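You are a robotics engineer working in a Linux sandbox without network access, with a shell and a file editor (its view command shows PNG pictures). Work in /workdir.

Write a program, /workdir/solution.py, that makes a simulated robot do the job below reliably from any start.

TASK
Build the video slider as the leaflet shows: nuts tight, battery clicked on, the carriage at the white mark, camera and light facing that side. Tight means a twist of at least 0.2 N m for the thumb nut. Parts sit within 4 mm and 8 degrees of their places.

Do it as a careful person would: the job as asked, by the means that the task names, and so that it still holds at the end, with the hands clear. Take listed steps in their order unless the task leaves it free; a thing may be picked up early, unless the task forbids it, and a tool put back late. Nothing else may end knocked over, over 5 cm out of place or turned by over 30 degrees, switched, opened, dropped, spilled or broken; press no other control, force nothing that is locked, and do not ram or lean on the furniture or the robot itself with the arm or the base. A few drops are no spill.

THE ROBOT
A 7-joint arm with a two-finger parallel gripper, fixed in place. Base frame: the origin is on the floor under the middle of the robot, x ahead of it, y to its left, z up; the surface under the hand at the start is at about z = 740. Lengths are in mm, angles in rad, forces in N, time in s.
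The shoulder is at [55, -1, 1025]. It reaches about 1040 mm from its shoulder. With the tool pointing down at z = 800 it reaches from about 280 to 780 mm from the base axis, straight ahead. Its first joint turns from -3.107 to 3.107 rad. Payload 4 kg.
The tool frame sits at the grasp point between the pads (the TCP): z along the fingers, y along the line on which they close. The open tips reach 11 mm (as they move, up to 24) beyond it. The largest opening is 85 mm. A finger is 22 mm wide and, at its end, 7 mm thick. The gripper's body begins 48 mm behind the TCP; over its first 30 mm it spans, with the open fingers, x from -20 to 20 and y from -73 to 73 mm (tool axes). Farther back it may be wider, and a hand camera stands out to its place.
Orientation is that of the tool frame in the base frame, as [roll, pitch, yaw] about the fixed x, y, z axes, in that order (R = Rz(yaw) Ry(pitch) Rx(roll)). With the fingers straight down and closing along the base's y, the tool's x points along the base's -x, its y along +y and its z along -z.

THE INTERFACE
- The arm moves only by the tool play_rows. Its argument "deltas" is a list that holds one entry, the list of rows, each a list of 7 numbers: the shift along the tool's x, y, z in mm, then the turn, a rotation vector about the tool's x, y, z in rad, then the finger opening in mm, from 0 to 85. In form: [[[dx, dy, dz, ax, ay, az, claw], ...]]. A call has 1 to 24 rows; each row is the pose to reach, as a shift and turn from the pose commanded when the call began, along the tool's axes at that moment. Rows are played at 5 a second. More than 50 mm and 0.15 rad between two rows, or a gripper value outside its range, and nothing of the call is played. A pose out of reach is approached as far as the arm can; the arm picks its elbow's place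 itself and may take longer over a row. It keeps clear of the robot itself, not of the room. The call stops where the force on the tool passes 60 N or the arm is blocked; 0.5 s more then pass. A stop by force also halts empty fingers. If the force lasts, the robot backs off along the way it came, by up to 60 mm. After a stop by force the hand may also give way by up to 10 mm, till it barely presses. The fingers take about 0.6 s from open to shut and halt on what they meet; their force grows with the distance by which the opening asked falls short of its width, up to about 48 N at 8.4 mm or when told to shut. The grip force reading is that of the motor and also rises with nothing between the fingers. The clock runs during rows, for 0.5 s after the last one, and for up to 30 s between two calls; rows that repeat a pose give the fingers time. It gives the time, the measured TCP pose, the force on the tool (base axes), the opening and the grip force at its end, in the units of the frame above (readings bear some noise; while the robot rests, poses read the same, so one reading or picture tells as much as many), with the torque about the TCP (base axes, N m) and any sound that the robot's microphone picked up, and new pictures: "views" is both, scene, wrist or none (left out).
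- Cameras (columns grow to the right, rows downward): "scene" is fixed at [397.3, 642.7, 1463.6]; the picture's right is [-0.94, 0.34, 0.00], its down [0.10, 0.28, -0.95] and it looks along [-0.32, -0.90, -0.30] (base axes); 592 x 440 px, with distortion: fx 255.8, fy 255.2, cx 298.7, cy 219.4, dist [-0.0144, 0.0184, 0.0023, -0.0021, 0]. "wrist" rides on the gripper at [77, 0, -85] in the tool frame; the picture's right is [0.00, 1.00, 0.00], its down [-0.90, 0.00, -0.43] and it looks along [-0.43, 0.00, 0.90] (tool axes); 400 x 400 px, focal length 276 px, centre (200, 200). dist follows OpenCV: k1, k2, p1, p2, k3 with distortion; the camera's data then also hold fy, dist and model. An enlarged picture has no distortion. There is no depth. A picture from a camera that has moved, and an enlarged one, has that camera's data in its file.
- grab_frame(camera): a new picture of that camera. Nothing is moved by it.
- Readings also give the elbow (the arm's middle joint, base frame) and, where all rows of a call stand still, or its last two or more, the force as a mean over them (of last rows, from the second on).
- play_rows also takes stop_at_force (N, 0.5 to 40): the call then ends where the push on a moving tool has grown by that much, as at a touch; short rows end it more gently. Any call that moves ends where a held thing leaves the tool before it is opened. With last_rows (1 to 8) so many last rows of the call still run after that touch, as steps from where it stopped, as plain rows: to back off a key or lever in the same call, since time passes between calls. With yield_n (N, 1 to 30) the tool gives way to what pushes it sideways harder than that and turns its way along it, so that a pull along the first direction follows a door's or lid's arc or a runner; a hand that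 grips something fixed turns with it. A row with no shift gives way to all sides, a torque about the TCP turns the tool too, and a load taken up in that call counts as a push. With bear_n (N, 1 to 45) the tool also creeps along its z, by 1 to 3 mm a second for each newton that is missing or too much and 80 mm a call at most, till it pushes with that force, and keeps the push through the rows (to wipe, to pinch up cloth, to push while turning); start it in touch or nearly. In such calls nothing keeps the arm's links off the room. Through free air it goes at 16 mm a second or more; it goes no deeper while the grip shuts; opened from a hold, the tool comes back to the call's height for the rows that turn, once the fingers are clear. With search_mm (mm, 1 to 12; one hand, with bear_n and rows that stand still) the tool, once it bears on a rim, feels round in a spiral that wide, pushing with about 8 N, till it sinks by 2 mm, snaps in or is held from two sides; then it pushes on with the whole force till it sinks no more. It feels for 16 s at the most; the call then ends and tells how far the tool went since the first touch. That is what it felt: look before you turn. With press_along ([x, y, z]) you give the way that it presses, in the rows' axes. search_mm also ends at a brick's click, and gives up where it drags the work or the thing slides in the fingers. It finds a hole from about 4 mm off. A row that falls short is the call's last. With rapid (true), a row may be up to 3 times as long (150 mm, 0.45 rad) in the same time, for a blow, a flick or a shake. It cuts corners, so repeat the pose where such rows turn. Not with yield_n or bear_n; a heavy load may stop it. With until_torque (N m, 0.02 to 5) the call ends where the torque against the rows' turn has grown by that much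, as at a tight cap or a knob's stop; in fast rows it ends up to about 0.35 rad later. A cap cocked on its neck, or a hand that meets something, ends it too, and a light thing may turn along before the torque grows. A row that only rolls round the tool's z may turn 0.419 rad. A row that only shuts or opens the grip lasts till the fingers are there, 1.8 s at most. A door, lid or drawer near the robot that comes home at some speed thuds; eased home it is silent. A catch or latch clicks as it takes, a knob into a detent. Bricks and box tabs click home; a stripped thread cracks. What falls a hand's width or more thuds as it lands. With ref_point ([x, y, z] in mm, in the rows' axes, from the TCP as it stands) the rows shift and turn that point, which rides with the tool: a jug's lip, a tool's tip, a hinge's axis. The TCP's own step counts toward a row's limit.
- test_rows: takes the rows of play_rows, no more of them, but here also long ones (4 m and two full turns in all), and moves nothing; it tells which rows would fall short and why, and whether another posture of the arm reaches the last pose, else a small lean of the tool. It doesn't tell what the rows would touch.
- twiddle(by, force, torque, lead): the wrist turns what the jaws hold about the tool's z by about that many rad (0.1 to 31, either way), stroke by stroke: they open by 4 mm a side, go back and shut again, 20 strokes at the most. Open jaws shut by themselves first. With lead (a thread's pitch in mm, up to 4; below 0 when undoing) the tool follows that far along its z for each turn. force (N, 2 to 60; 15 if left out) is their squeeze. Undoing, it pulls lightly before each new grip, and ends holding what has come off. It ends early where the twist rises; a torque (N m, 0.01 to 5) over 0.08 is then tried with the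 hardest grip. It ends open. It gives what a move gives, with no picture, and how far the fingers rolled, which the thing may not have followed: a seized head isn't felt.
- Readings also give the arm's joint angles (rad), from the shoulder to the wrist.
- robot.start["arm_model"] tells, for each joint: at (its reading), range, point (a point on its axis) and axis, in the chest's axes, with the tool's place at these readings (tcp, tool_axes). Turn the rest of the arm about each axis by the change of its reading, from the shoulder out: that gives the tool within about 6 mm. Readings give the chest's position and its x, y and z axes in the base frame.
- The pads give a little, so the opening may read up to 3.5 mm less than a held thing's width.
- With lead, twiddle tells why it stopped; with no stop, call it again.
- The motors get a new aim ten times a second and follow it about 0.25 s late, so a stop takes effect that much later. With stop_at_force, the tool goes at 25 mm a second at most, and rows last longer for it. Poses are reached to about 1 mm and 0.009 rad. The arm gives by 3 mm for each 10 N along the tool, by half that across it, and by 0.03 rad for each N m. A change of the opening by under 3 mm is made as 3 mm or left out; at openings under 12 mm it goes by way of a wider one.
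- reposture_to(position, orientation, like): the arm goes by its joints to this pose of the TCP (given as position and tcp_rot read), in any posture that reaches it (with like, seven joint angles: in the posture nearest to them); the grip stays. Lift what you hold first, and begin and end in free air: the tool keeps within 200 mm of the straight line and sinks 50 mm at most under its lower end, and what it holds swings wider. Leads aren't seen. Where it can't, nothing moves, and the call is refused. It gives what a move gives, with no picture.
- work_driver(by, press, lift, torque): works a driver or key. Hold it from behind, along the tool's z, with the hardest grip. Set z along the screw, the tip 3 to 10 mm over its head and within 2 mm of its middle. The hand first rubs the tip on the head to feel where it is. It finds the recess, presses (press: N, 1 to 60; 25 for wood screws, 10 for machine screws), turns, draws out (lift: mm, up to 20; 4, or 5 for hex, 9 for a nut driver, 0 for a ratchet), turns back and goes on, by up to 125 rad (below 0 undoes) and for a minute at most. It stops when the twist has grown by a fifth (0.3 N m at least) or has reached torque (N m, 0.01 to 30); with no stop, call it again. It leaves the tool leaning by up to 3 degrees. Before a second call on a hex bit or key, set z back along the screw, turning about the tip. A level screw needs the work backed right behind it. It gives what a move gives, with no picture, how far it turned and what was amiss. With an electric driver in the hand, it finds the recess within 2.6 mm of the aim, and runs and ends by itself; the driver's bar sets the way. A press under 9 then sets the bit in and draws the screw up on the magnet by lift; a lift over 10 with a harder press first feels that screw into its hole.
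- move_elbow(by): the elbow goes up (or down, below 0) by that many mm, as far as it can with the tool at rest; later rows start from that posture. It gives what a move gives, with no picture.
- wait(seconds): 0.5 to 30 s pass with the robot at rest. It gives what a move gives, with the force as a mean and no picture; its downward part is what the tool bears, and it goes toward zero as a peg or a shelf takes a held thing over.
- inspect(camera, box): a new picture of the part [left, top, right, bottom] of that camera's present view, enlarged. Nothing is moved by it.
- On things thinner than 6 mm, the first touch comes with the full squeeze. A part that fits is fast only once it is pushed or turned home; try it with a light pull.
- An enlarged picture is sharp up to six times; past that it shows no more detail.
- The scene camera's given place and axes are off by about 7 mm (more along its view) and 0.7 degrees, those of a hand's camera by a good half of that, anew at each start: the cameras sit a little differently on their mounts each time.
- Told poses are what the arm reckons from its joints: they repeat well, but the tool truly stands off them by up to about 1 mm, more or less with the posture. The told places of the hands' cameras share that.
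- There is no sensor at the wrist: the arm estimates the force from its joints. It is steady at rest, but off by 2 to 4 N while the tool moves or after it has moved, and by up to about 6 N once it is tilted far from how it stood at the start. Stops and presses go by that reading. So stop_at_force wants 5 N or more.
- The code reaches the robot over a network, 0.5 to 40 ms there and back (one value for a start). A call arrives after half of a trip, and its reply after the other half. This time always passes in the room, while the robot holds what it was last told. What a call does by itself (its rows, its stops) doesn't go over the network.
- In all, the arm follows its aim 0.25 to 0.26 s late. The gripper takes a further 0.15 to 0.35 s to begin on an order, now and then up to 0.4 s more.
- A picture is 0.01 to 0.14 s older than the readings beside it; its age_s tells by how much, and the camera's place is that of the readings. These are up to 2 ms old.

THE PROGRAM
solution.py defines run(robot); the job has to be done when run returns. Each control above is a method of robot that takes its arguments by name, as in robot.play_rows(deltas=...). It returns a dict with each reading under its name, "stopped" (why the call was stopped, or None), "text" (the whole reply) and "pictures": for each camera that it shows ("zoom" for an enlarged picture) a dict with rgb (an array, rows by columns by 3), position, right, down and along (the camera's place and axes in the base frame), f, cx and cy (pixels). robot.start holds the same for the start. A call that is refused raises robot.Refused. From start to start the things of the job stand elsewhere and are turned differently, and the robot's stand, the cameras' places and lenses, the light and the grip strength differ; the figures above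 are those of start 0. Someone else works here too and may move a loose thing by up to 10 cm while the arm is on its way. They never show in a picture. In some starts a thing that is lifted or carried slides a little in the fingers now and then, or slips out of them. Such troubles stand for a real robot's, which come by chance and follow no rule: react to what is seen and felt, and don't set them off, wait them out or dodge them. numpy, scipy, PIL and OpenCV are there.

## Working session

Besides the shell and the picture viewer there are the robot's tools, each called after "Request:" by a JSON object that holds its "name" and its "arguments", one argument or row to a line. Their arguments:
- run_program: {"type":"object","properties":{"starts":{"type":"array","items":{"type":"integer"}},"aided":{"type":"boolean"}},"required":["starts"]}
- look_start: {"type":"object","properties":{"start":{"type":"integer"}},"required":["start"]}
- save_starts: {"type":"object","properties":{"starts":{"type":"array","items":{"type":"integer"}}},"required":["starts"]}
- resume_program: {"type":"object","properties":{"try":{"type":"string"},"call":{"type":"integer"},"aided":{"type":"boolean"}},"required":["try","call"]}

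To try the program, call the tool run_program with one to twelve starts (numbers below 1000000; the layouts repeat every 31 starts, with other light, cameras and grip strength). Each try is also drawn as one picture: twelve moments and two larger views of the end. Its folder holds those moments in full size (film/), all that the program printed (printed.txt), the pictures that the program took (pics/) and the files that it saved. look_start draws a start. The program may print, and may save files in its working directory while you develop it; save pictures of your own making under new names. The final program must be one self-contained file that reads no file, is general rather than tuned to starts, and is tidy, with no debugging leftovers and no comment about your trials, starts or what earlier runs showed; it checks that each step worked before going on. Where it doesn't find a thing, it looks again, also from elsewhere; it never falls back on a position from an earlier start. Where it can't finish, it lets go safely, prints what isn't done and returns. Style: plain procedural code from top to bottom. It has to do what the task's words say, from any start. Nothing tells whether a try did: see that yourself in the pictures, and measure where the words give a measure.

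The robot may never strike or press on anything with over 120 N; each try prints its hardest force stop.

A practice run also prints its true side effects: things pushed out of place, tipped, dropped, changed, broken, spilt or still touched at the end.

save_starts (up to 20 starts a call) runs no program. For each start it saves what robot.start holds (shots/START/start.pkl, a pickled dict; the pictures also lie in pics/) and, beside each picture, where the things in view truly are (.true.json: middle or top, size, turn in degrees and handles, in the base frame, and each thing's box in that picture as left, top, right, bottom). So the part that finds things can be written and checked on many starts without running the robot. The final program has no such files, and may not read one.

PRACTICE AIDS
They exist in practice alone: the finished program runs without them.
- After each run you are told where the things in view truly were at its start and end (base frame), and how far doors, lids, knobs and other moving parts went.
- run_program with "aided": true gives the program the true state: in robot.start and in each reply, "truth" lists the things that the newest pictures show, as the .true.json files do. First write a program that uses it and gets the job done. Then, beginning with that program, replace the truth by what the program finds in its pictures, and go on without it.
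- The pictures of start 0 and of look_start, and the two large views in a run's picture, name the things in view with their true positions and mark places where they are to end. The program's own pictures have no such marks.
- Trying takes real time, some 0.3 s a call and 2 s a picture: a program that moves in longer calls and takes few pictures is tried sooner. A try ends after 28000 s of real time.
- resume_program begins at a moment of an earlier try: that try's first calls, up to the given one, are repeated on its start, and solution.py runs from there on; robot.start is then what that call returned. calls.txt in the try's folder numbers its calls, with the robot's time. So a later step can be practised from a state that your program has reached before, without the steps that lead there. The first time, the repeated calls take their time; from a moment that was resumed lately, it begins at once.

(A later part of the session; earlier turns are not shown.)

```bash
cd /workdir && ls && wc -l src/*.py && df -h . && ls runs
```

```text
dev
pics
runs
shots
solution.py
src
start0
tmp
   29 src/00_head.py
  189 src/10_geometry.py
  134 src/20_parts.py
  167 src/30_arm.py
  325 src/40_vision.py
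  100 src/45_spot.py
  274 src/50_look.py
  254 src/60_handle.py
  221 src/70_job.py
 1693 total
Filesystem      Size  Used Avail Use% Mounted on
/dev/vda        252G  2.9G   79G   4% /
002_start4
003_start4
004_start4
005_start4
006_start4
007_start0
007_start1
007_start11
007_start13
007_start15
007_start18
007_start3
007_start7
007_start8
007_start9
008_start0
009_start0
010_start0
011_start0
012_start0
013_start0
014_start0
015_start0
016_start1
016_start2
016_start3
016_start7
017_start4
017_start5
017_start6
017_start7
017_start8
017_start9
```

```bash
cd /workdir && cat src/00_head.py src/10_geometry.py src/20_parts.py
```

```text
"""Builds the video slider that the leaflet shows.

Every part has a small model of boxes and drums. The hand camera finds the parts
by fitting the models' edges to its pictures. Each part is then gripped, measured
again in the fingers and over its seat, set in, and looked at once more.
Lengths are in mm, angles in rad, forces in N. Poses are 4x4 matrices.
"""
from functools import lru_cache
from operator import itemgetter
from types import SimpleNamespace

import cv2
import numpy as np
from scipy.spatial.transform import Rotation

TURN = 2 * np.pi
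BENCH = 740.0

# Hue ranges in degrees; the other colours are shades of grey.
HUES = {'red': (-22, 11), 'wood': (5, 38), 'orange': (17, 40), 'yellow': (30, 64), 'gold': (30, 66),
        'lime': (62, 105), 'teal': (160, 195), 'blue': (195, 232), 'purple': (250, 295)}
COLOURS = [*HUES, 'grey', 'dark', 'white']

state = SimpleNamespace()


class Trouble(Exception):
    """A step did not work as it should."""


# ---------------------------------------------------------------- poses

X, Y, Z = np.eye(3)
inv = np.linalg.inv
norm = np.linalg.norm
first = itemgetter(0)


def unit(v):
    return v / np.maximum(norm(v, axis=-1, keepdims=True), 1e-9)


def wrap(angle):
    return (angle + np.pi) % (2 * np.pi) - np.pi


def pose(place=(0, 0, 0), turn=(0, 0, 0)):
    """A 4x4 pose from a place and a rotation vector."""
    T = np.eye(4)
    T[:3, :3] = cv2.Rodrigues(np.array(turn, float))[0]
    T[:3, 3] = place
    return T


def turn_of(T):
    return Rotation.from_matrix(T[:3, :3]).as_rotvec()


def yaw_of(T):
    return np.arctan2(T[1, 0], T[0, 0])


def moved(T, shift=(0, 0, 0), turn=(0, 0, 0)):
    """T shifted, and turned about its own origin, both in base axes."""
    return pose(T[:3, 3] + shift, turn) @ pose(-T[:3, 3]) @ T


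def apply(T, points):
    return points @ T[:3, :3].T + T[:3, 3]


def swing(a, b):
    """The shortest turn that takes direction a to direction b."""
    axis = np.cross(a, b)
    return unit(axis) * np.arctan2(norm(axis), a @ b)


def bearing(angle):
    return np.array([np.cos(angle), np.sin(angle), 0.0])


# ---------------------------------------------------------------- shapes
# A shape is convex. It has planes (normal, offset) that bound it, skin points
# (place, normal) and edge points (place, the two normals that meet there,
# rounding radius, weight of the edge where it is not on the silhouette).

def spaced(low, high, step):
    count = max(1, int((high - low) / step + 0.63))
    return low + (high - low) * (np.arange(count) + 0.5) / count


def box(xs, ys, zs, colour='grey', rounding=0.3, step=2.0):
    """Each extent is a pair of bounds, or a width that is centred on zero."""
    span = np.array([s if np.ndim(s) else (-s / 2, s / 2) for s in (xs, ys, zs)], float)
    span.sort(axis=1)
    axes = np.eye(3)
    planes, edges, skin = [], [], []
    for i, j, k in ((0, 1, 2), (1, 2, 0), (2, 0, 1)):
        for side in (0, 1):
            n = axes[i] * (2 * side - 1)
            face = axes[i] * span[i, side]
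            planes.append([*n, n @ face])
            skin += [[*(face + axes[j] * a + axes[k] * b), *n]
                     for a in spaced(*span[j], 2.5 * step) for b in spaced(*span[k], 2.5 * step)]
            for other in (0, 1):
                m = axes[j] * (2 * other - 1)
                corner = face + axes[j] * span[j, other] - rounding * (n + m)
                edges += [[*(corner + axes[k] * a), *n, *m, rounding, 1 / (1 + 8 * rounding ** 2)]
                          for a in spaced(span[k, 0] + rounding, span[k, 1] - rounding, step)]
    return SimpleNamespace(planes=np.array(planes), edges=np.array(edges), skin=np.array(skin), colour=colour)


def drum(diameter, low, high, colour='grey', axis=2, middle=(0, 0, 0), step=2.0):
    w, u, v = np.roll(np.eye(3), -axis, axis=0)
    middle, r = np.array(middle, float), diameter / 2

    def out(a):
        return np.cos(a) * u + np.sin(a) * v

    planes = [[*w, high + middle @ w], [*-w, -low - middle @ w]]
    planes += [[*out(a), 0.98 * r + middle @ out(a)] for a in spaced(0, TURN, TURN / 16)]
    edges = [[*(middle + h * w), *out(a), *out(a + TURN / 8), r, 0]
             for a in spaced(0, TURN, TURN / 8) for h in spaced(low, high, step)]
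    skin = [[*(middle + r * out(a) + h * w), *out(a)] for a in spaced(0, TURN, 5 / r) for h in spaced(low, high, 5)]
    for h, n in ((low, -w), (high, w)):
        edges += [[*(middle + r * out(a) + h * w), *n, *out(a), 0, 1] for a in spaced(0, TURN, min(2 / r, 0.3))]
        skin += [[*(middle + s * out(a) + h * w), *n] for s in spaced(0, r, 5) for a in spaced(0, TURN, 5 / s)]
    return SimpleNamespace(planes=np.array(planes), edges=np.array(edges), skin=np.array(skin), colour=colour)


def dome(diameter, height, colour):
    """The upper half of a ball whose middle is at that height."""
    def out(a, b):
        return np.cos(b) * bearing(a) + np.sin(b) * Z

    middle, r = height * Z, diameter / 2
    normals = [out(a, b) for a in spaced(0, TURN, 0.6) for b in (0.2, 0.7, 1.2)]
    planes = [[*-Z, -height]] + [[*n, 0.92 * r + n @ middle] for n in normals]
    edges = [[*middle, *out(a, 0), *Z, r, 0] for a in spaced(0, TURN, 2 / r)]
    skin = [[*(middle + r * n), *n] for n in normals]
    return SimpleNamespace(planes=np.array(planes), edges=np.array(edges), skin=np.array(skin), colour=colour)


def rim(shape, normal=Z):
    """Only the outline of one face of a shape: the mouth of a hole, or a print."""
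    one, other = (shape.edges[:, i:i + 3] @ normal > 0.99 for i in (3, 6))
    return SimpleNamespace(planes=None, edges=shape.edges[one | other], skin=shape.skin[:0], colour=None)


def unseen(shape):
    """A box that only takes up room."""
    return SimpleNamespace(planes=shape.planes, edges=shape.edges[:0], skin=shape.skin[:0], colour=None)


def corners_of(planes):
    """The corners of a box."""
    return np.array(np.meshgrid(*planes[:, 3].reshape(3, 2) * (-1, 1))).reshape(3, -1).T


def distance(solids, points):
    """How far the points lie outside all the solids; below zero inside."""
    return np.min([(points @ s[:, :3].T - s[:, 3]).max(axis=-1) for s in solids], axis=0)


def model(*shapes):
    """Shapes joined to one body, without the edges that lie flush or inside."""
    solids = [s.planes for s in shapes if s.planes is not None]
    edges = []
    for shape in shapes:
        e = shape.edges
        others = [s for s in solids if s is not shape.planes]
        if shape.planes is not None and others:
            n, m = e[:, 3:6], e[:, 6:9]
            corner = e[:, :3] + e[:, 9:10] * np.where(e[:, 10:] > 0, n + m, unit(n + m))
            beyond, left, right = (distance(others, corner + 0.3 * (a * n + b * m)) < 0
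                                   for a, b in ((1, 1), (1, -1), (-1, 1)))
            e = e[beyond.astype(int) == left.astype(int) + right]
        edges.append(e)
    edges = np.vstack(edges)
    skin = np.vstack([s.skin for s in shapes])
    colours = np.array([COLOURS.index(s.colour) for s in shapes for _ in s.skin])
    bare = distance(solids, skin[:, :3] + 0.5 * skin[:, 3:]) > 0
    cloud = np.vstack([skin[bare, :3], edges[:, :3] + edges[:, 9:10] * unit(edges[:, 3:6] + edges[:, 6:9])])
    middle = (cloud.min(axis=0) + cloud.max(axis=0)) / 2
    bulk = np.vstack([cloud] + [corners_of(s.planes) for s in shapes if not len(s.edges)])
    low, high = bulk.min(axis=0), bulk.max(axis=0)
    return SimpleNamespace(solids=solids, edges=edges, skin=skin[bare], colours=colours[bare], cloud=cloud, low=low,
                           high=high, middle=middle, radius=norm(bulk - middle, axis=1).max(), templates={})


def hidden(solids, points, eye):
    """Which points have one of the solids between them and the eye."""
    rays = eye - points
    result = np.zeros(len(points), bool)
    for s in solids:
        speed = rays @ s[:, :3].T + 1e-12
        at = (s[:, 3] - 0.05 - points @ s[:, :3].T) / speed
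        enter = np.where(speed < 0, at, 0).max(axis=1, initial=0)
        result |= enter < np.where(speed > 0, at, 1).min(axis=1, initial=1)
    return result


def contour(body, eye):
    """The edge points of a body that the eye sees, the directions across them, and their weights."""
    e = body.edges
    sight = eye - e[:, :3]
    a = (sight * e[:, 3:6]).sum(axis=1) - e[:, 9]
    b = (sight * e[:, 6:9]).sum(axis=1) - e[:, 9]
    facing = (a * b < 0) | ((a > 0) & (b > 0) & (e[:, 10] > 0))
    e, a, b = e[facing], a[facing, None], b[facing, None]
    n, m, rounding, outline = e[:, 3:6], e[:, 6:9], e[:, 9:10], a * b < 0
    normal = unit(np.where(outline, abs(b) * n + abs(a) * m, n + m))
    points = e[:, :3] + rounding * normal
    sideways = np.cross(unit(np.cross(n, m)), unit(points - eye))
    across = np.where(outline, normal, unit(sideways))
    weight = np.where(outline[:, 0], 1.0, e[:, 10]) * norm(sideways, axis=1)
    seen = ~hidden(body.solids, points + 0.6 * rounding * (e[:, 10:] > 0) * unit(n + m), eye)
    return points[seen], across[seen], weight[seen]


# ---------------------------------------------------------------- the parts
# A part's origin is under its middle, with z up as it sits in the slider.
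# The base's x runs along the rods, and its white mark is on the -y side.

SIDES = (1, -1)
STUD_X = 159.2
ROD_Y = 18.0

# How far a rough pose may be off: three shifts and three turns.
FLAT = (15, 15, 0.5, 0.003, 0.003, 0.3)
LEANING = (15, 15, 1.0, 0.05, 0.05, 0.3)
LOOSE = (15, 15, 4.0, 0.15, 0.15, 0.3)


def spins(count, axis=Z, flip_at=None):
    """The poses in which a part looks the same: turns about an axis, and perhaps end for end."""
    result = [pose(turn=axis * TURN * k / count) for k in range(count)]
    if flip_at is not None:
        result += [T @ pose(2 * flip_at * axis, np.roll(axis, 1) * np.pi) for T in result]
    return result


def grip(height, across, width, depths, cost=0.0):
    """Two opposite faces to hold at that height, and how far beyond it the finger tips may go."""
    return SimpleNamespace(middle=height * Z, across=across, width=width, depths=depths, cost=cost)


def kind(body, alike, grips=(), count=1, heights=(0.0,), squeeze=9.0, play=FLAT):
    """The heights are those over the bench at which the origin of a loose, upright one may be."""
    return SimpleNamespace(body=body, alike=alike, grips=grips, count=count, squeeze=squeeze, play=play,
                           stances=[pose(Z * (BENCH + height)) for height in heights])


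def grooved(length, slab, ribs, colour):
    """A slab with three ribs, between which the two rods lie."""
    return [box(length, 58.8, slab, colour), box(length, 20, ribs, colour),
            *(box(length, (26.1 * s, 29.4 * s), ribs, colour) for s in SIDES)]


def pocket(x, length, width, top, y=0.0):
    return rim(box((x - length / 2, x + length / 2), (y - width / 2, y + width / 2), (0, top), rounding=0))


KINDS = {
    'carriage': kind(
        model(*grooved(190, (6, 25.4), (0, 6), 'blue'), pocket(0, 37, 37, 25.4), pocket(46, 11, 30.8, 25.4),
              *(pocket(80 * s, 12.9, 12.9, 25.4) for s in SIDES), rim(drum(21.3, 0, 25.4, middle=(-48, 0, 0)))),
        spins(1), [grip(14, Y, 58.8, (8, 4, 0))]),
    'base': kind(
        model(box(356, 80, (0, 11.8), 'dark', 0.8, 3), pocket(0, 12.2, 14.4, 12, y=-33.1),
              *(box((172.2 * s, 178 * s), 60, (11.8, 37.6), 'dark', 0.5) for s in SIDES),
              *(drum(6, 11.8, 60.5, middle=(STUD_X * s, 0, 0)) for s in SIDES)),
        spins(1)),
    'leaflet': kind(
        model(box(420, (0, 150), (-2, 0), 'white', 0, 6), unseen(box(420, (0, 297), (-150, -2), step=50)),
              unseen(box(420, (150, 297), (-2, 0), step=50))),
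        spins(1), count=0),
    'stand': kind(
        model(box(120, 110, (0, 19.6), 'wood', step=3), pocket(-35.5, 12, 32.3, 19.6, y=-30)), spins(1)),
    'rod': kind(
        model(drum(15, -151, 151, axis=0, step=18), drum(15, -171, -151, axis=0), drum(15, 151, 171, axis=0)),
        spins(24, X, 0), [grip(0, Y, 15, (5.5, 4, 2.5))], 2, (7.5, 19.3)),
    'windscreen': kind(
        model(drum(32, 0, 30.4, 'yellow'), dome(31.6, 29.4, 'yellow')),
        spins(24), [grip(19, Y, 32, (9, 5, 1))], squeeze=5.0),
    'riser': kind(
        model(box(36, 36, (0, 24), 'gold', 1.5), box(12, 12, (24, 32), 'grey', 0.6)),
        spins(4), [grip(16, Y, 36, (6, 3, 0))]),
    'drive': kind(
        model(box(10, 30, (0, 52), 'purple', 2)),
        spins(2, flip_at=26), [grip(38, Y, 30, (10, 5, 2, -2)), grip(38, X, 10, (10, 5, 0), 0.1)]),
    'battery': kind(
        model(box(44, 26, (0, 18), 'teal', 2.3)),
        spins(2, flip_at=9), [grip(10, Y, 26, (6, 3, 0)), grip(11, X, 44, (5, 3, 0), 1), grip(9, Z, 18, (6, 0), 2)]),
    'level': kind(
        model(drum(20, 0.3, 15.8, 'lime'), rim(drum(4.7, 0, 15.8))),
        spins(24), [grip(11, Y, 20, (4, 2, 0.5)), grip(8, Z, 15.5, (4, 1), 2)]),
    'clamp': kind(
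        model(*grooved(24, (6.4, 15.5), (0, 6.4), 'red'), rim(drum(7.5, 0, 15.5)), rim(drum(7.5, 0, 15.5), -Z)),
        spins(2), [grip(9.5, Y, 58.8, (6, 3, 0.5)), grip(9.5, X, 24, (6, 3, 0.5), 1)], 2),
    'camera': kind(
        model(box(58, 36, (0, 43.6), 'white'), drum(28.5, -30.7, -18, 'dark', 1, (0, 0, 23.7)),
              *(box((22.9 * s, 25.4 * s), 24, (43.6, 47.5), 'white') for s in SIDES)),
        spins(1), [grip(28, X, 58, (14, 8, 2)), grip(22, Z, 43.6, (4, -2), 3)]),
    'light': kind(
        model(box(46, 26, (0, 43.8)), box(46, (-20.5, -13), (0, 5.8)),
              *(box((19.8 * s, 23 * s), (-17.4, -13), (5.8, 43.8)) for s in SIDES),
              *(box((16.1 * s, 23 * s), (-20.5, -17.4), (5.8, 43.8)) for s in SIDES)),
        spins(1), [grip(28, X, 46, (14, 8, 2)), grip(28, Y, 26, (12, 6), 0.6), grip(22, Z, 43.8, (4, -2), 3)]),
    'saddle': kind(
        model(*grooved(24, (0, 12.7), (12.7, 19.5), 'grey'), rim(drum(7.3, 0, 19.5)), rim(drum(7.3, 0, 19.5), -Z)),
        spins(2), [grip(11, Y, 58.8, (7, 4, 1)), grip(10, X, 24, (6, 3, 0), 3)], 2),
    'microphone': kind(
        model(box(22, 22, (0, 21.8), 'dark'), drum(16, 21.8, 58.3), rim(drum(13, 0, 59.8))),
        spins(4), [grip(44, Y, 16, (14, 8, 2))]),
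    'nut': kind(
        model(drum(26.1, 5, 16.2, 'dark'), drum(16, 0, 5, 'dark'), rim(drum(7.8, 0, 16.2))),
        spins(24), [grip(10, Y, 26, (6, 4, 1))], 2),
    'post': kind(
        model(box(12, 12, (0, 70), 'grey', 0.7)),
        spins(4, flip_at=35), [grip(56, Y, 12, (12, 6, 2, -2))], 2, (4.7, 0.0), play=LEANING),
    'filter': kind(
        model(box(38.6, 3.2, (0, 52), 'orange', 0.5)),
        spins(2, flip_at=26), [grip(46, Y, 3.2, (6, 4, 2))], heights=(8.5,), play=LEANING),
}


# ---------------------------------------------------------------- the hand

def tip_of(opening):
    """How far the finger tips reach beyond the TCP."""
    return 24.0 - 55 * (1 - np.sqrt(1 - ((opening / 2 - 5.5) / 57.15) ** 2))


@lru_cache(maxsize=None)
def hand_at(opening):
    """The hand in the tool frame: its pads, its fingers with the pads, and all of it."""
    def pair(xs, inner, outer, zs):
        return [box(xs, (inner * s, outer * s), zs, rounding=0, step=5) for s in SIDES]

    half, tip = opening / 2, tip_of(opening)
    pads = pair(22, half, half + 7.3, (tip - 37, tip))
    links = [*pair(18, half + 7.3, half + 14, (tip - 37, tip - 6)), *pair(39, half, half + 27, (tip - 50, tip - 37)),
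             *pair(39, 0.8 * half, min(half + 34, 73), (tip - 60, tip - 50)), box(76, 76, (-70, -62), step=8)]
    palm = [box(40, 124 + opening / 4, (-92, tip - 60), step=8), box(84, 84, (-170, -72), step=12),
            box((35, 105), 46, (-128, -72), step=8), box((30, 80), 98, (-175, -128), step=12),
            box(98, 98, (-365, -170), step=20)]
    return SimpleNamespace(pads=model(*pads), fingers=model(*pads, *links), rest=model(*links, *palm))


def hand(opening):
    return hand_at(int(round(min(max(opening, 0), 85))))
```

```bash
cd /workdir && cat src/30_arm.py src/40_vision.py
```

```text
# ---------------------------------------------------------------- the arm

UPPER_ARM, FOREARM, HAND_LENGTH = 421.0, 314.0, 310.0
FULL_STRETCH = 731.0
CRUISE = BENCH + 95


def note(reply):
    state.tool = pose(reply['position'], Rotation.from_euler('xyz', reply['tcp_rot']).as_rotvec())
    state.roll, state.opening = reply['joint angles'][6], reply['opening']
    sound = reply.get('heard') or ''
    state.clicked = (state.clicked or 'snap' in sound or 'click' in sound) and 'pop' not in sound
    return reply


def azimuth(place):
    return np.arctan2(place[1] - state.shoulder[1], place[0] - state.shoulder[0])


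def posture(T):
    """How far the wrist is from the shoulder, and the angles of its three joints, with the elbow up."""
    wrist = T[:3, 3] - HAND_LENGTH * T[:3, 2] - state.shoulder
    stretch, out = norm(wrist), unit(wrist * (1, 1, 0))
    side = np.array([-out[1], out[0], 0])
    cosine = (FOREARM ** 2 + stretch ** 2 - UPPER_ARM ** 2) / (2 * FOREARM * stretch)
    pitch = np.arcsin(wrist[2] / stretch) - np.arccos(min(max(cosine, -1), 1))
    forearm, under = np.cos(pitch) * out + np.sin(pitch) * Z, np.sin(pitch) * out - np.cos(pitch) * Z
    x, y, z = forearm @ T[:3, :3]
    return SimpleNamespace(stretch=stretch, swivel=np.arctan2(side @ T[:3, 2], under @ T[:3, 2]),
                           bend=np.arctan2(np.hypot(x, y), z), roll=np.arctan2(y, x))


def strain(T):
    """How awkward a pose of the tool is for the arm; endless where it cannot be reached."""
    p = posture(T)
    if not 250 < p.stretch < FULL_STRETCH or p.bend > 1.95 or abs(p.swivel) > 1.2 or abs(p.roll) > 2.8:
        return np.inf
    return (max(p.stretch - 690, 0) / 50) ** 2 + 2 * max(abs(p.roll) - 2.3, 0) ** 2 + 0.4 * p.swivel ** 2


def tool_pose(place, tilt, twist):
    """The tool pointing down, twisted off the arm's bearing, and then tilted by a rotation vector."""
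    return pose(place, tilt) @ pose(turn=Z * (azimuth(place) + twist)) @ pose(turn=X * np.pi)


def attitude(T, roll):
    """Place, tilt and twist of a pose of the tool. Its last joint tells in which round the twist is."""
    tilt = swing(-Z, T[:3, 2])
    twist = yaw_of(pose(turn=-tilt) @ T) - azimuth(T[:3, 3])
    return np.array([*T[:3, 3], *tilt, roll + wrap(twist - roll)])


def leg(start, end, speed):
    """The rows from one attitude to another, with a soft start and end."""
    change = end - start
    turning = norm(change[3:6]) + abs(change[6]) + 1.3 * abs(wrap(azimuth(end) - azimuth(start)))
    count = int(np.ceil(1.5 * max(5 * norm(change[:3]) / speed, turning / 0.14)))
    shares = np.arange(1, count + 1) / max(count, 1)
    return [tool_pose(a[:3], a[3:6], a[6]) for a in start + np.outer(shares ** 2 * (3 - 2 * shares), change)]


def play(path, **options):
    """Takes the tool through the poses. Gives the last reply; a stop that was not asked for is trouble."""
    for begin in range(0, len(path), 24):
        steps = [inv(state.aim) @ T for T in path[begin:begin + 24]]
        rows = [[float(v) for v in (*D[:3, 3], *turn_of(D), state.claw)] for D in steps]
        reply = note(state.robot.play_rows(deltas=[rows], **options))
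        state.aim = state.tool if reply['stopped'] else state.aim @ steps[-1]
        log_stop(reply, options)
        if reply['stopped']:
            if not options:
                raise Trouble(f"a move was stopped ({reply['stopped']})")
            break
    return reply


def glide(goal, speed=80.0, rest=1, **options):
    """Goes straight to a pose nearby."""
    start = attitude(state.aim, state.roll)
    return play(leg(start, attitude(goal, start[6]), speed) + [goal] * rest, **options)


def set_claw(opening):
    state.claw = float(np.clip(opening, 0, 85))
    return play([state.aim] * 5)


def trim(share=0.5):
    """Rows count from the commanded pose. This moves the idea of it toward where the free tool really is."""
    error = inv(state.aim) @ state.tool
    if norm(error[:3, 3]) > 8 or norm(turn_of(error)) > 0.06:
        state.aim = state.tool
        raise Trouble('the arm fell short of its aim')
    state.aim = state.aim @ pose(share * error[:3, 3], share * turn_of(error))


# ---------------------------------------------------------------- keeping clear

def gap_to(body, T, others):
    """The least distance from a body to the others (body, pose); 40 stands for plenty."""
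    gap, points = 40.0, apply(T, body.cloud)
    for other, U in others:
        local = apply(inv(U), points)
        local = local[(np.maximum(other.low - local, local - other.high) < gap).all(axis=1)]
        if len(local):
            gap = min(gap, distance(other.solids, local).min(),
                      distance(body.solids, apply(inv(T) @ U, other.cloud)).min())
    return gap


def lowest(body, T):
    return (body.cloud @ T[2, :3]).min() + T[2, 3]


def carried(T):
    """What moves with the tool at that pose, as (body, pose)."""
    shape = hand(state.opening)
    return [(shape.pads, T), (shape.rest, T)] + ([(state.held.body, T @ state.hold)] if state.held else [])


def room(T):
    others = blockers_of(state.held)
    return min(min(gap_to(body, U, others), lowest(body, U) - BENCH) for body, U in carried(T))


def within_reach(T):
    """The pose, drawn in as far as the arm needs."""
    while posture(T).stretch > FULL_STRETCH + 2 and norm((T[:3, 3] - state.shoulder)[:2]) > 300:
        T = moved(T, -bearing(azimuth(T[:3, 3])))
    return T


def raised(a, height):
    """An attitude lifted until the hand and its load are over that height."""
    T = tool_pose(a[:3], a[3:6], a[6])
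    T = moved(T, Z * max(0, height - min(lowest(*item) for item in carried(T))))
    return attitude(within_reach(T), a[6])


def travel(goal):
    """Goes up, across and down to a pose, no higher than is needed to keep clear of everything."""
    start, end = attitude(state.aim, state.roll), attitude(goal, posture(goal).roll)
    speed = 170.0 if state.held else 235.0
    needed = min(15, room(state.aim) - 1, room(goal) - 1)
    floor = BENCH if norm((end - start)[:2]) < 60 else CRUISE
    for height in np.arange(floor, BENCH + 340, 30):
        stops = [start, raised(start, height), raised(end, height), end]
        path = [T for a, b in zip(stops, stops[1:]) for T in leg(a, b, speed)]
        if all(room(T) >= needed for T in path):
            play(path + [goal] * 2)
            trim()
            return
    raise Trouble('no free way was found')


def cheapest(options, extra):
    """The best of the options (cost, item), where a slow, further cost is worked out only as far as needed."""
    best = (np.inf, None)
    for cost, item in sorted(options, key=first):
        if cost >= best[0]:
            break
        cost += extra(item)
        if cost < best[0]:
            best = (cost, item)
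    return best


# ---------------------------------------------------------------- pictures

NOMINAL_MOUNT = pose((76.87, 0, -84.43), (-0.3489, -0.3489, 1.5425))


def frame(tool, lens):
    """What the hand camera takes in with the tool at that pose: a picture without its pixels."""
    return SimpleNamespace(tool=tool, opening=state.opening, f=lens['f'], size=len(lens['rgb']), cache={},
                           centre=np.array([lens['cx'], lens['cy']]) - 0.5, load=None)


def develop(data):
    """A picture of the hand camera, with the tool's pose from both the reading and the camera's data."""
    told = pose(data['position'], Rotation.from_matrix(
        np.column_stack([data['right'], data['down'], data['along']])).as_rotvec())
    read = state.tool @ NOMINAL_MOUNT
    state.camera_gaps.append([*(read[:3, 3] - told[:3, 3]), *turn_of(read @ inv(told))])
    gap = np.mean(state.camera_gaps, axis=0)
    tool = moved(told, gap[:3], gap[3:]) @ inv(NOMINAL_MOUNT)
    tool[:3, 3] = (tool[:3, 3] + state.tool[:3, 3]) / 2
    smooth = cv2.GaussianBlur(np.asarray(data['rgb'], np.float32), (0, 0), 0.8)
    grain = max(1.0, float(np.median(norm(smooth[::4, 1:] - smooth[::4, :-1], axis=2))))
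    picture = frame(tool, data)
    picture.smooth, picture.grain, picture.place = smooth, grain, state.tool[:3, 3]
    log_picture(picture)
    return picture


def camera_of(picture):
    return picture.tool @ state.mount


def eye_of(picture):
    return camera_of(picture)[:3, 3]


def project(picture, points):
    local = apply(inv(camera_of(picture)), points)
    return local[..., :2] / np.maximum(local[..., 2:], 1) * picture.f + picture.centre


def rays_of(picture, pixels):
    flat = (pixels - picture.centre) / picture.f
    return np.concatenate([flat, np.ones_like(flat[..., :1])], axis=-1) @ camera_of(picture)[:3, :3].T


def pixel_size(picture, point):
    return norm(point - eye_of(picture)) / picture.f


def sample(image, pixels, smooth=cv2.INTER_NEAREST):
    if not pixels.size:
        return np.zeros(pixels.shape[:-1] + image.shape[2:], image.dtype)
    grid = np.clip(pixels, -9, 9999).astype(np.float32).reshape(len(pixels), -1, 2)
    return cv2.remap(image, grid, None, smooth).reshape(pixels.shape[:-1] + image.shape[2:])


def open_view(picture):
    """One where the picture shows the room, zero at the border, on the fingers and on a load in them."""
    if 'open' not in picture.cache:
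        mask = np.zeros((picture.size, picture.size), np.uint8)
        mask[3:-3, 3:-3] = 1
        fingers = hand(picture.opening).fingers
        for solid in fingers.solids:
            corners = corners_of(solid)
            corners += 0.6 * np.sign(corners - corners.mean(axis=0))
            outline = cv2.convexHull(project(picture, apply(picture.tool, corners)).astype(np.int32))
            cv2.fillConvexPoly(mask, outline, 0)
        if picture.load is not None:
            cv2.fillConvexPoly(mask, cv2.convexHull(project(picture, picture.load).astype(np.int32)), 0)
        picture.cache['open'] = mask
    return picture.cache['open']


def in_view(picture, points):
    return sample(open_view(picture), project(picture, points)) > 0


def colour_masks(picture):
    """For each pixel, one bit for each of the colours that it may have."""
    if 'colours' not in picture.cache:
        hue, saturation, value = cv2.split(cv2.cvtColor(picture.smooth / state.cast, cv2.COLOR_RGB2HSV))
        bright = np.percentile(value[::4, ::4], 85)
        vivid = saturation * value > 12
        masks = [vivid & ((hue - low) % 360 < high - low) & (saturation > {'wood': 0.1, 'orange': 0.5}.get(name, 0.22))
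                 for name, (low, high) in HUES.items()]
        plain = (saturation < 0.22) | ~vivid
        masks += [plain, plain & (value < 0.72 * bright), plain & (value > 0.6 * bright)]
        glare = (picture.smooth[..., :2].min(axis=2) > 235) & (picture.smooth[..., 2] <= picture.smooth[..., 1])
        masks[COLOURS.index('gold')] |= glare
        picture.cache['colours'] = sum(mask.astype(np.uint16) << k for k, mask in enumerate(masks))
    return picture.cache['colours']


def edge_field(picture, blur):
    """Edge directions as doubled angles, of length 127 on a clear edge, spread by that many pixels."""
    level = int(round(2 * np.log2(max(blur, 0.5))))
    if level not in picture.cache:
        blur = 2 ** (level / 2)
        image = picture.smooth if blur < 2 else cv2.GaussianBlur(picture.smooth, (0, 0), blur / 2 - 0.3)
        gx, gy = (cv2.Scharr(image, cv2.CV_32F, *d, scale=max(blur / 2, 1) / 32) for d in ((1, 0), (0, 1)))
        xx, yy, xy = (gx * gx).sum(axis=2), (gy * gy).sum(axis=2), (gx * gy).sum(axis=2)
        mask = open_view(picture).astype(np.float32)
        gain = mask / (xx + yy + (3 + 1.5 * picture.grain) ** 2)
        field = cv2.GaussianBlur(np.dstack([(xx - yy) * gain, 2 * xy * gain]), (0, 0), blur)
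        picture.cache[level] = np.round(127 * np.dstack([field, mask])).astype(np.int8)
    return picture.cache[level]


def edge_mask(picture):
    if 'edges' not in picture.cache:
        picture.cache['edges'] = (norm(edge_field(picture, 1)[..., :2] / 127, axis=2) > 0.45).astype(np.uint8)
    return picture.cache['edges']


def doubled(picture, points, across):
    """The doubled angle, in the picture, of the direction across each edge."""
    along = np.cross(across, unit(points - eye_of(picture)))
    u, v = unit(project(picture, points + along) - project(picture, points)).T
    return np.stack([v * v - u * u, -2 * u * v], axis=-1)


# ---------------------------------------------------------------- fitting a model to pictures

def unblocked(picture, points, blockers):
    """Which points show in the picture, with the blockers (body, pose) standing in the room."""
    free, eye = in_view(picture, points), eye_of(picture)
    for body, T in blockers:
        middle = apply(T, body.middle) - eye
        near = np.flatnonzero(free & (norm(np.cross(unit(points - eye), middle), axis=1) < body.radius))
        if len(near):
            free[near] = ~hidden(body.solids, apply(inv(T), points[near]), apply(inv(T), eye))
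    return free


def visible_edges(body, T, picture, blockers=()):
    points, across, weight = contour(body, apply(inv(T), eye_of(picture)))
    points, across = apply(T, points), across @ T[:3, :3].T
    free = unblocked(picture, points, blockers)
    return points[free], across[free], weight[free], weight[free].sum() / max(weight.sum(), 1e-6)


def match_edges(picture, points, across, reach):
    """How far across each model edge the picture's nearest sharp edge lies, and how clear it is. Shadows are soft."""
    size = pixel_size(picture, points.mean(axis=0))
    step = max(size / 2, reach / 20)
    count, wide = int(reach / step) + 1, max(int(round(5 * size / step)), 4)
    offsets = np.arange(-count - wide, count + wide + 1) * step
    along = np.cross(across, unit(points - eye_of(picture)))
    profile = sum(sample(picture.smooth, project(picture, (points + side * along)[:, None] + across[:, None]
                                                 * offsets[:, None]), cv2.INTER_CUBIC) for side in (-0.6, 0, 0.6)) / 3
    change = (profile[:, 2:] - profile[:, :-2])[:, wide - 2:2 - wide]
    slope = norm(change, axis=2)
    inner = slope[:, 1:-1]
    ramp = ((profile[:, 2 * wide:] - profile[:, :-2 * wide]) * unit(change[:, 1:-1])).sum(axis=2) / wide
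    tops = (inner >= slope[:, 2:]) * (inner > slope[:, :-2]) * np.clip(4 - 5 * ramp / (inner + 1e-6), 0, 1)
    merit = tops * inner / (inner + 8 + 3 * picture.grain) * np.exp(-(offsets[wide:-wide] / reach) ** 2)
    rows, best = np.arange(len(points)), merit.argmax(axis=1)
    before, at, after = slope[rows, best], slope[rows, best + 1], slope[rows, best + 2]
    gap = offsets[best + wide] + step * np.clip((before - after) / 2 / np.minimum(before - 2 * at + after, -1e-6), -1, 1)
    return gap, tops[rows, best] * at ** 2 / (at ** 2 + (2 + 2 * picture.grain) ** 2)


def edge_terms(body, T, picture, reach, blockers=()):
    """Edge points, the directions across them, their gaps to the picture's edges, and robust weights."""
    points, across, weight, _ = visible_edges(body, T, picture, blockers)
    if not len(points):
        return points, across, weight, weight
    size = pixel_size(picture, points.mean(axis=0))
    reach = max(reach, 2 * size)
    gap, clear = match_edges(picture, points, across, reach)
    trust = min(0.3, 14 / weight.sum()) / (0.12 ** 2 + (0.4 * size) ** 2)
    return points, across, gap, trust * weight * clear / (1 + (gap / (0.4 * reach)) ** 2) ** 2


def fit(body, T, pictures, play, blockers=(), reaches=(3, 2, 1.5, 1, 0.7, 0.7), about=None):
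    """The pose near T that fits the pictures best.

    play tells how far the pose may be off: three shifts and three turns in the frame `about`,
    which by default has the base's axes and lies in the middle of the body.
    """
    about = pose(apply(T, body.middle)) if about is None else about
    stiffness = np.diag(1 / np.square(play))
    change, start = np.zeros(6), inv(about) @ T
    for reach in reaches:
        normal, pull = stiffness.copy(), -stiffness @ change
        for picture in pictures:
            points, across, gap, weight = edge_terms(body, T, picture, reach, blockers)
            across = across @ about[:3, :3]
            slopes = np.hstack([across, np.cross(apply(inv(about), points) - change[:3], across)])
            normal += slopes.T @ (slopes * weight[:, None])
            pull += slopes.T @ (weight * gap)
        change += np.linalg.solve(normal, pull)
        T = about @ pose(change[:3], change[3:]) @ start
    return T


def support(body, T, pictures, blockers=()):
    """The shares of a model's visible edges and colours that the pictures bear out, and how much of it shows."""
    edges, colours, shown = np.array([0, 1e-6]), np.array([0, 1e-6]), 0.0
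    for picture in pictures:
        points, across, weight, share = visible_edges(body, T, picture, blockers)
        if not len(points):
            continue
        near = max(0.4, max(1.1, 0.003 * picture.f) * pixel_size(picture, points.mean(axis=0)))
        gap, clear = match_edges(picture, points, across, 2 * near)
        found = unit(sample(edge_field(picture, 1), project(picture, points + across * gap[:, None]))[:, :2] / 127)
        aligned = (found * doubled(picture, points, across)).sum(axis=1) > 0.75
        edges += weight @ (aligned * (abs(gap) < near) * np.minimum(1.5 * clear, 1)), weight.sum()
        shown += share
        eye = apply(inv(T), eye_of(picture))
        facing = (unit(eye - body.skin[:, :3]) * body.skin[:, 3:]).sum(axis=1)
        index = np.flatnonzero(facing > 0.2)[::len(facing) // 500 + 1]
        spots = apply(T, body.skin[index, :3])
        area = facing[index] * unblocked(picture, spots, blockers) * ~hidden(body.solids, body.skin[index, :3], eye)
        colours += area @ (sample(colour_masks(picture), project(picture, spots)) >> body.colours[index] & 1), area.sum()
    return SimpleNamespace(edges=edges[0] / edges[1], colours=colours[0] / colours[1], shown=shown)


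def quality(body, T, pictures, blockers=()):
    """One number from 0 to 1 for how surely the body is there."""
    found = support(body, T, pictures, blockers)
    return found.edges * min(1, found.colours / 0.6) * min(1, found.shown / 0.15)


# ---------------------------------------------------------------- searching for a model

def template(body, eye):
    """A few evenly spread edge points of a body, as seen from about the direction of the eye."""
    key = tuple(np.round(unit(eye - body.middle) * 8).astype(int))
    if key not in body.templates:
        points, across, weight = contour(body, body.middle + unit(np.array(key, float)) * 400)
        chosen = np.searchsorted(np.cumsum(weight), spaced(0, 1, 1 / 64) * weight.sum()) if len(points) else []
        body.templates[key] = points[chosen], across[chosen]
    return body.templates[key]


def scan(body, poses, shifts, pictures, blur):
    """Tries each pose at each shift. Gives the best score at each shift and the number of its pose."""
    total = np.zeros((len(poses), len(shifts)), np.float32)
    count = np.full_like(total, 16)
    for picture in pictures:
        camera, centre = camera_of(picture), shifts.mean(axis=0)
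        field = edge_field(picture, blur / pixel_size(picture, poses[0][:3, 3] + centre))
        lens = np.array([[picture.f, 0, picture.centre[0]], [0, picture.f, picture.centre[1]], [0, 0, 1]])
        lens = lens @ camera[:3, :3].T
        spread = (lens @ (shifts - centre).T).astype(np.float32)
        for k, T in enumerate(poses):
            points, across = template(body, (camera[:3, 3] - centre - T[:3, 3]) @ T[:3, :3])
            if not len(points):
                continue
            points = apply(T, points) + centre
            weights = np.zeros((len(points), 3, 2), np.float32)
            weights[:, :2, 0], weights[:, 2, 1] = doubled(picture, points, across @ T[:3, :3].T), 1
            u, v, depth = spread[:, :, None] + (lens @ (points - camera[:3, 3]).T).astype(np.float32)[:, None]
            depth = np.maximum(depth, 20)
            seen = cv2.remap(field, u / depth, v / depth, cv2.INTER_NEAREST).astype(np.float32)
            sums = seen.reshape(len(shifts), -1) @ weights.reshape(-1, 2) / 127
            total[k] += sums[:, 0]
            count[k] += sums[:, 1]
    scores = total / count
    return scores.max(axis=0), scores.argmax(axis=0)


def peaks(body, poses, shifts, pictures, step, apart, count):
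    """The best few results of a scan, as (score, pose)."""
    scores, which = scan(body, poses, shifts, pictures, step / 2)
    found = []
    while len(found) < count and scores.max() > -1:
        best = scores.argmax()
        found.append((scores[best], moved(poses[which[best]], shifts[best])))
        scores[norm(shifts - shifts[best], axis=1) < apart] = -1
    return found


def best_pictures(pictures, points, count):
    """The pictures that show most of the points, sharply and from different sides."""
    middle, chosen = points.mean(axis=0), []
    shares = np.array([in_view(p, points).mean() for p in pictures])
    merits = np.where(shares > 0.2, shares - [0.15 * pixel_size(p, middle) for p in pictures], -np.inf)
    sights = unit(np.array([eye_of(p) for p in pictures]) - middle)
    while len(chosen) < count and merits.max() > -np.inf:
        best = merits.argmax()
        chosen.append(pictures[best])
        merits -= np.maximum(0.25 - norm(sights - sights[best], axis=1), 0)
        merits[best] = -np.inf
    return chosen


def promising(body, middles, pictures):
    """Which places for the body's middle have its main colour and some edges about them."""
    colour = np.bincount(body.colours).argmax()
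    votes = np.zeros(len(middles))
    for picture in pictures:
        span = 2 * int(min(np.sort(body.high - body.low)[1] / 2 + 2, 60) / pixel_size(picture, middles.mean(axis=0))) + 1
        pixels = project(picture, middles)
        tinted = cv2.dilate((colour_masks(picture) >> colour & 1).astype(np.uint8), np.ones((span // 3 + 1,) * 2))
        edgy = cv2.dilate(edge_mask(picture), np.ones((span, span)))
        votes += sample(open_view(picture), pixels) * (sample(tinted & edgy, pixels) - 0.45)
    return votes > 0


def search(body, poses, places, step, pictures, keep, blockers=()):
    """The most likely few of the poses at the places, well apart from each other."""
    found, apart = [], min(max(4 * step, 0.7 * body.radius), 40)
    lift = np.mean([apply(T, body.middle) for T in poses], axis=0)
    for other, U in blockers:
        places = places[distance(other.solids, apply(inv(U), places + lift)) > 0]
    if not len(places):
        return []
    blocks = np.floor((places[:, :2] - places[:, :2].min(axis=0)) / (40 * step)) @ (1, 1000)
    for block in np.unique(blocks):
        shifts = places[blocks == block]
        ring = np.array([bearing(a) * (body.radius / 2 + 15 * step) for a in spaced(0, TURN, 0.7)])
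        chosen = best_pictures(pictures, np.vstack([shifts[::len(shifts) // 9 + 1], shifts.mean(axis=0) + ring]) + lift, 3)
        shifts = shifts[promising(body, shifts + lift, chosen)]
        if len(shifts):
            found += peaks(body, poses, shifts, chosen, step, apart, min(keep, 4))
    result = []
    for score, T in sorted(found, key=lambda entry: -entry[0]):
        if score > 0.12 and all(norm(apply(T, body.middle) - apply(U, body.middle)) > 0.7 * apart for U in result):
            result.append(T)
    return result[:keep]
```

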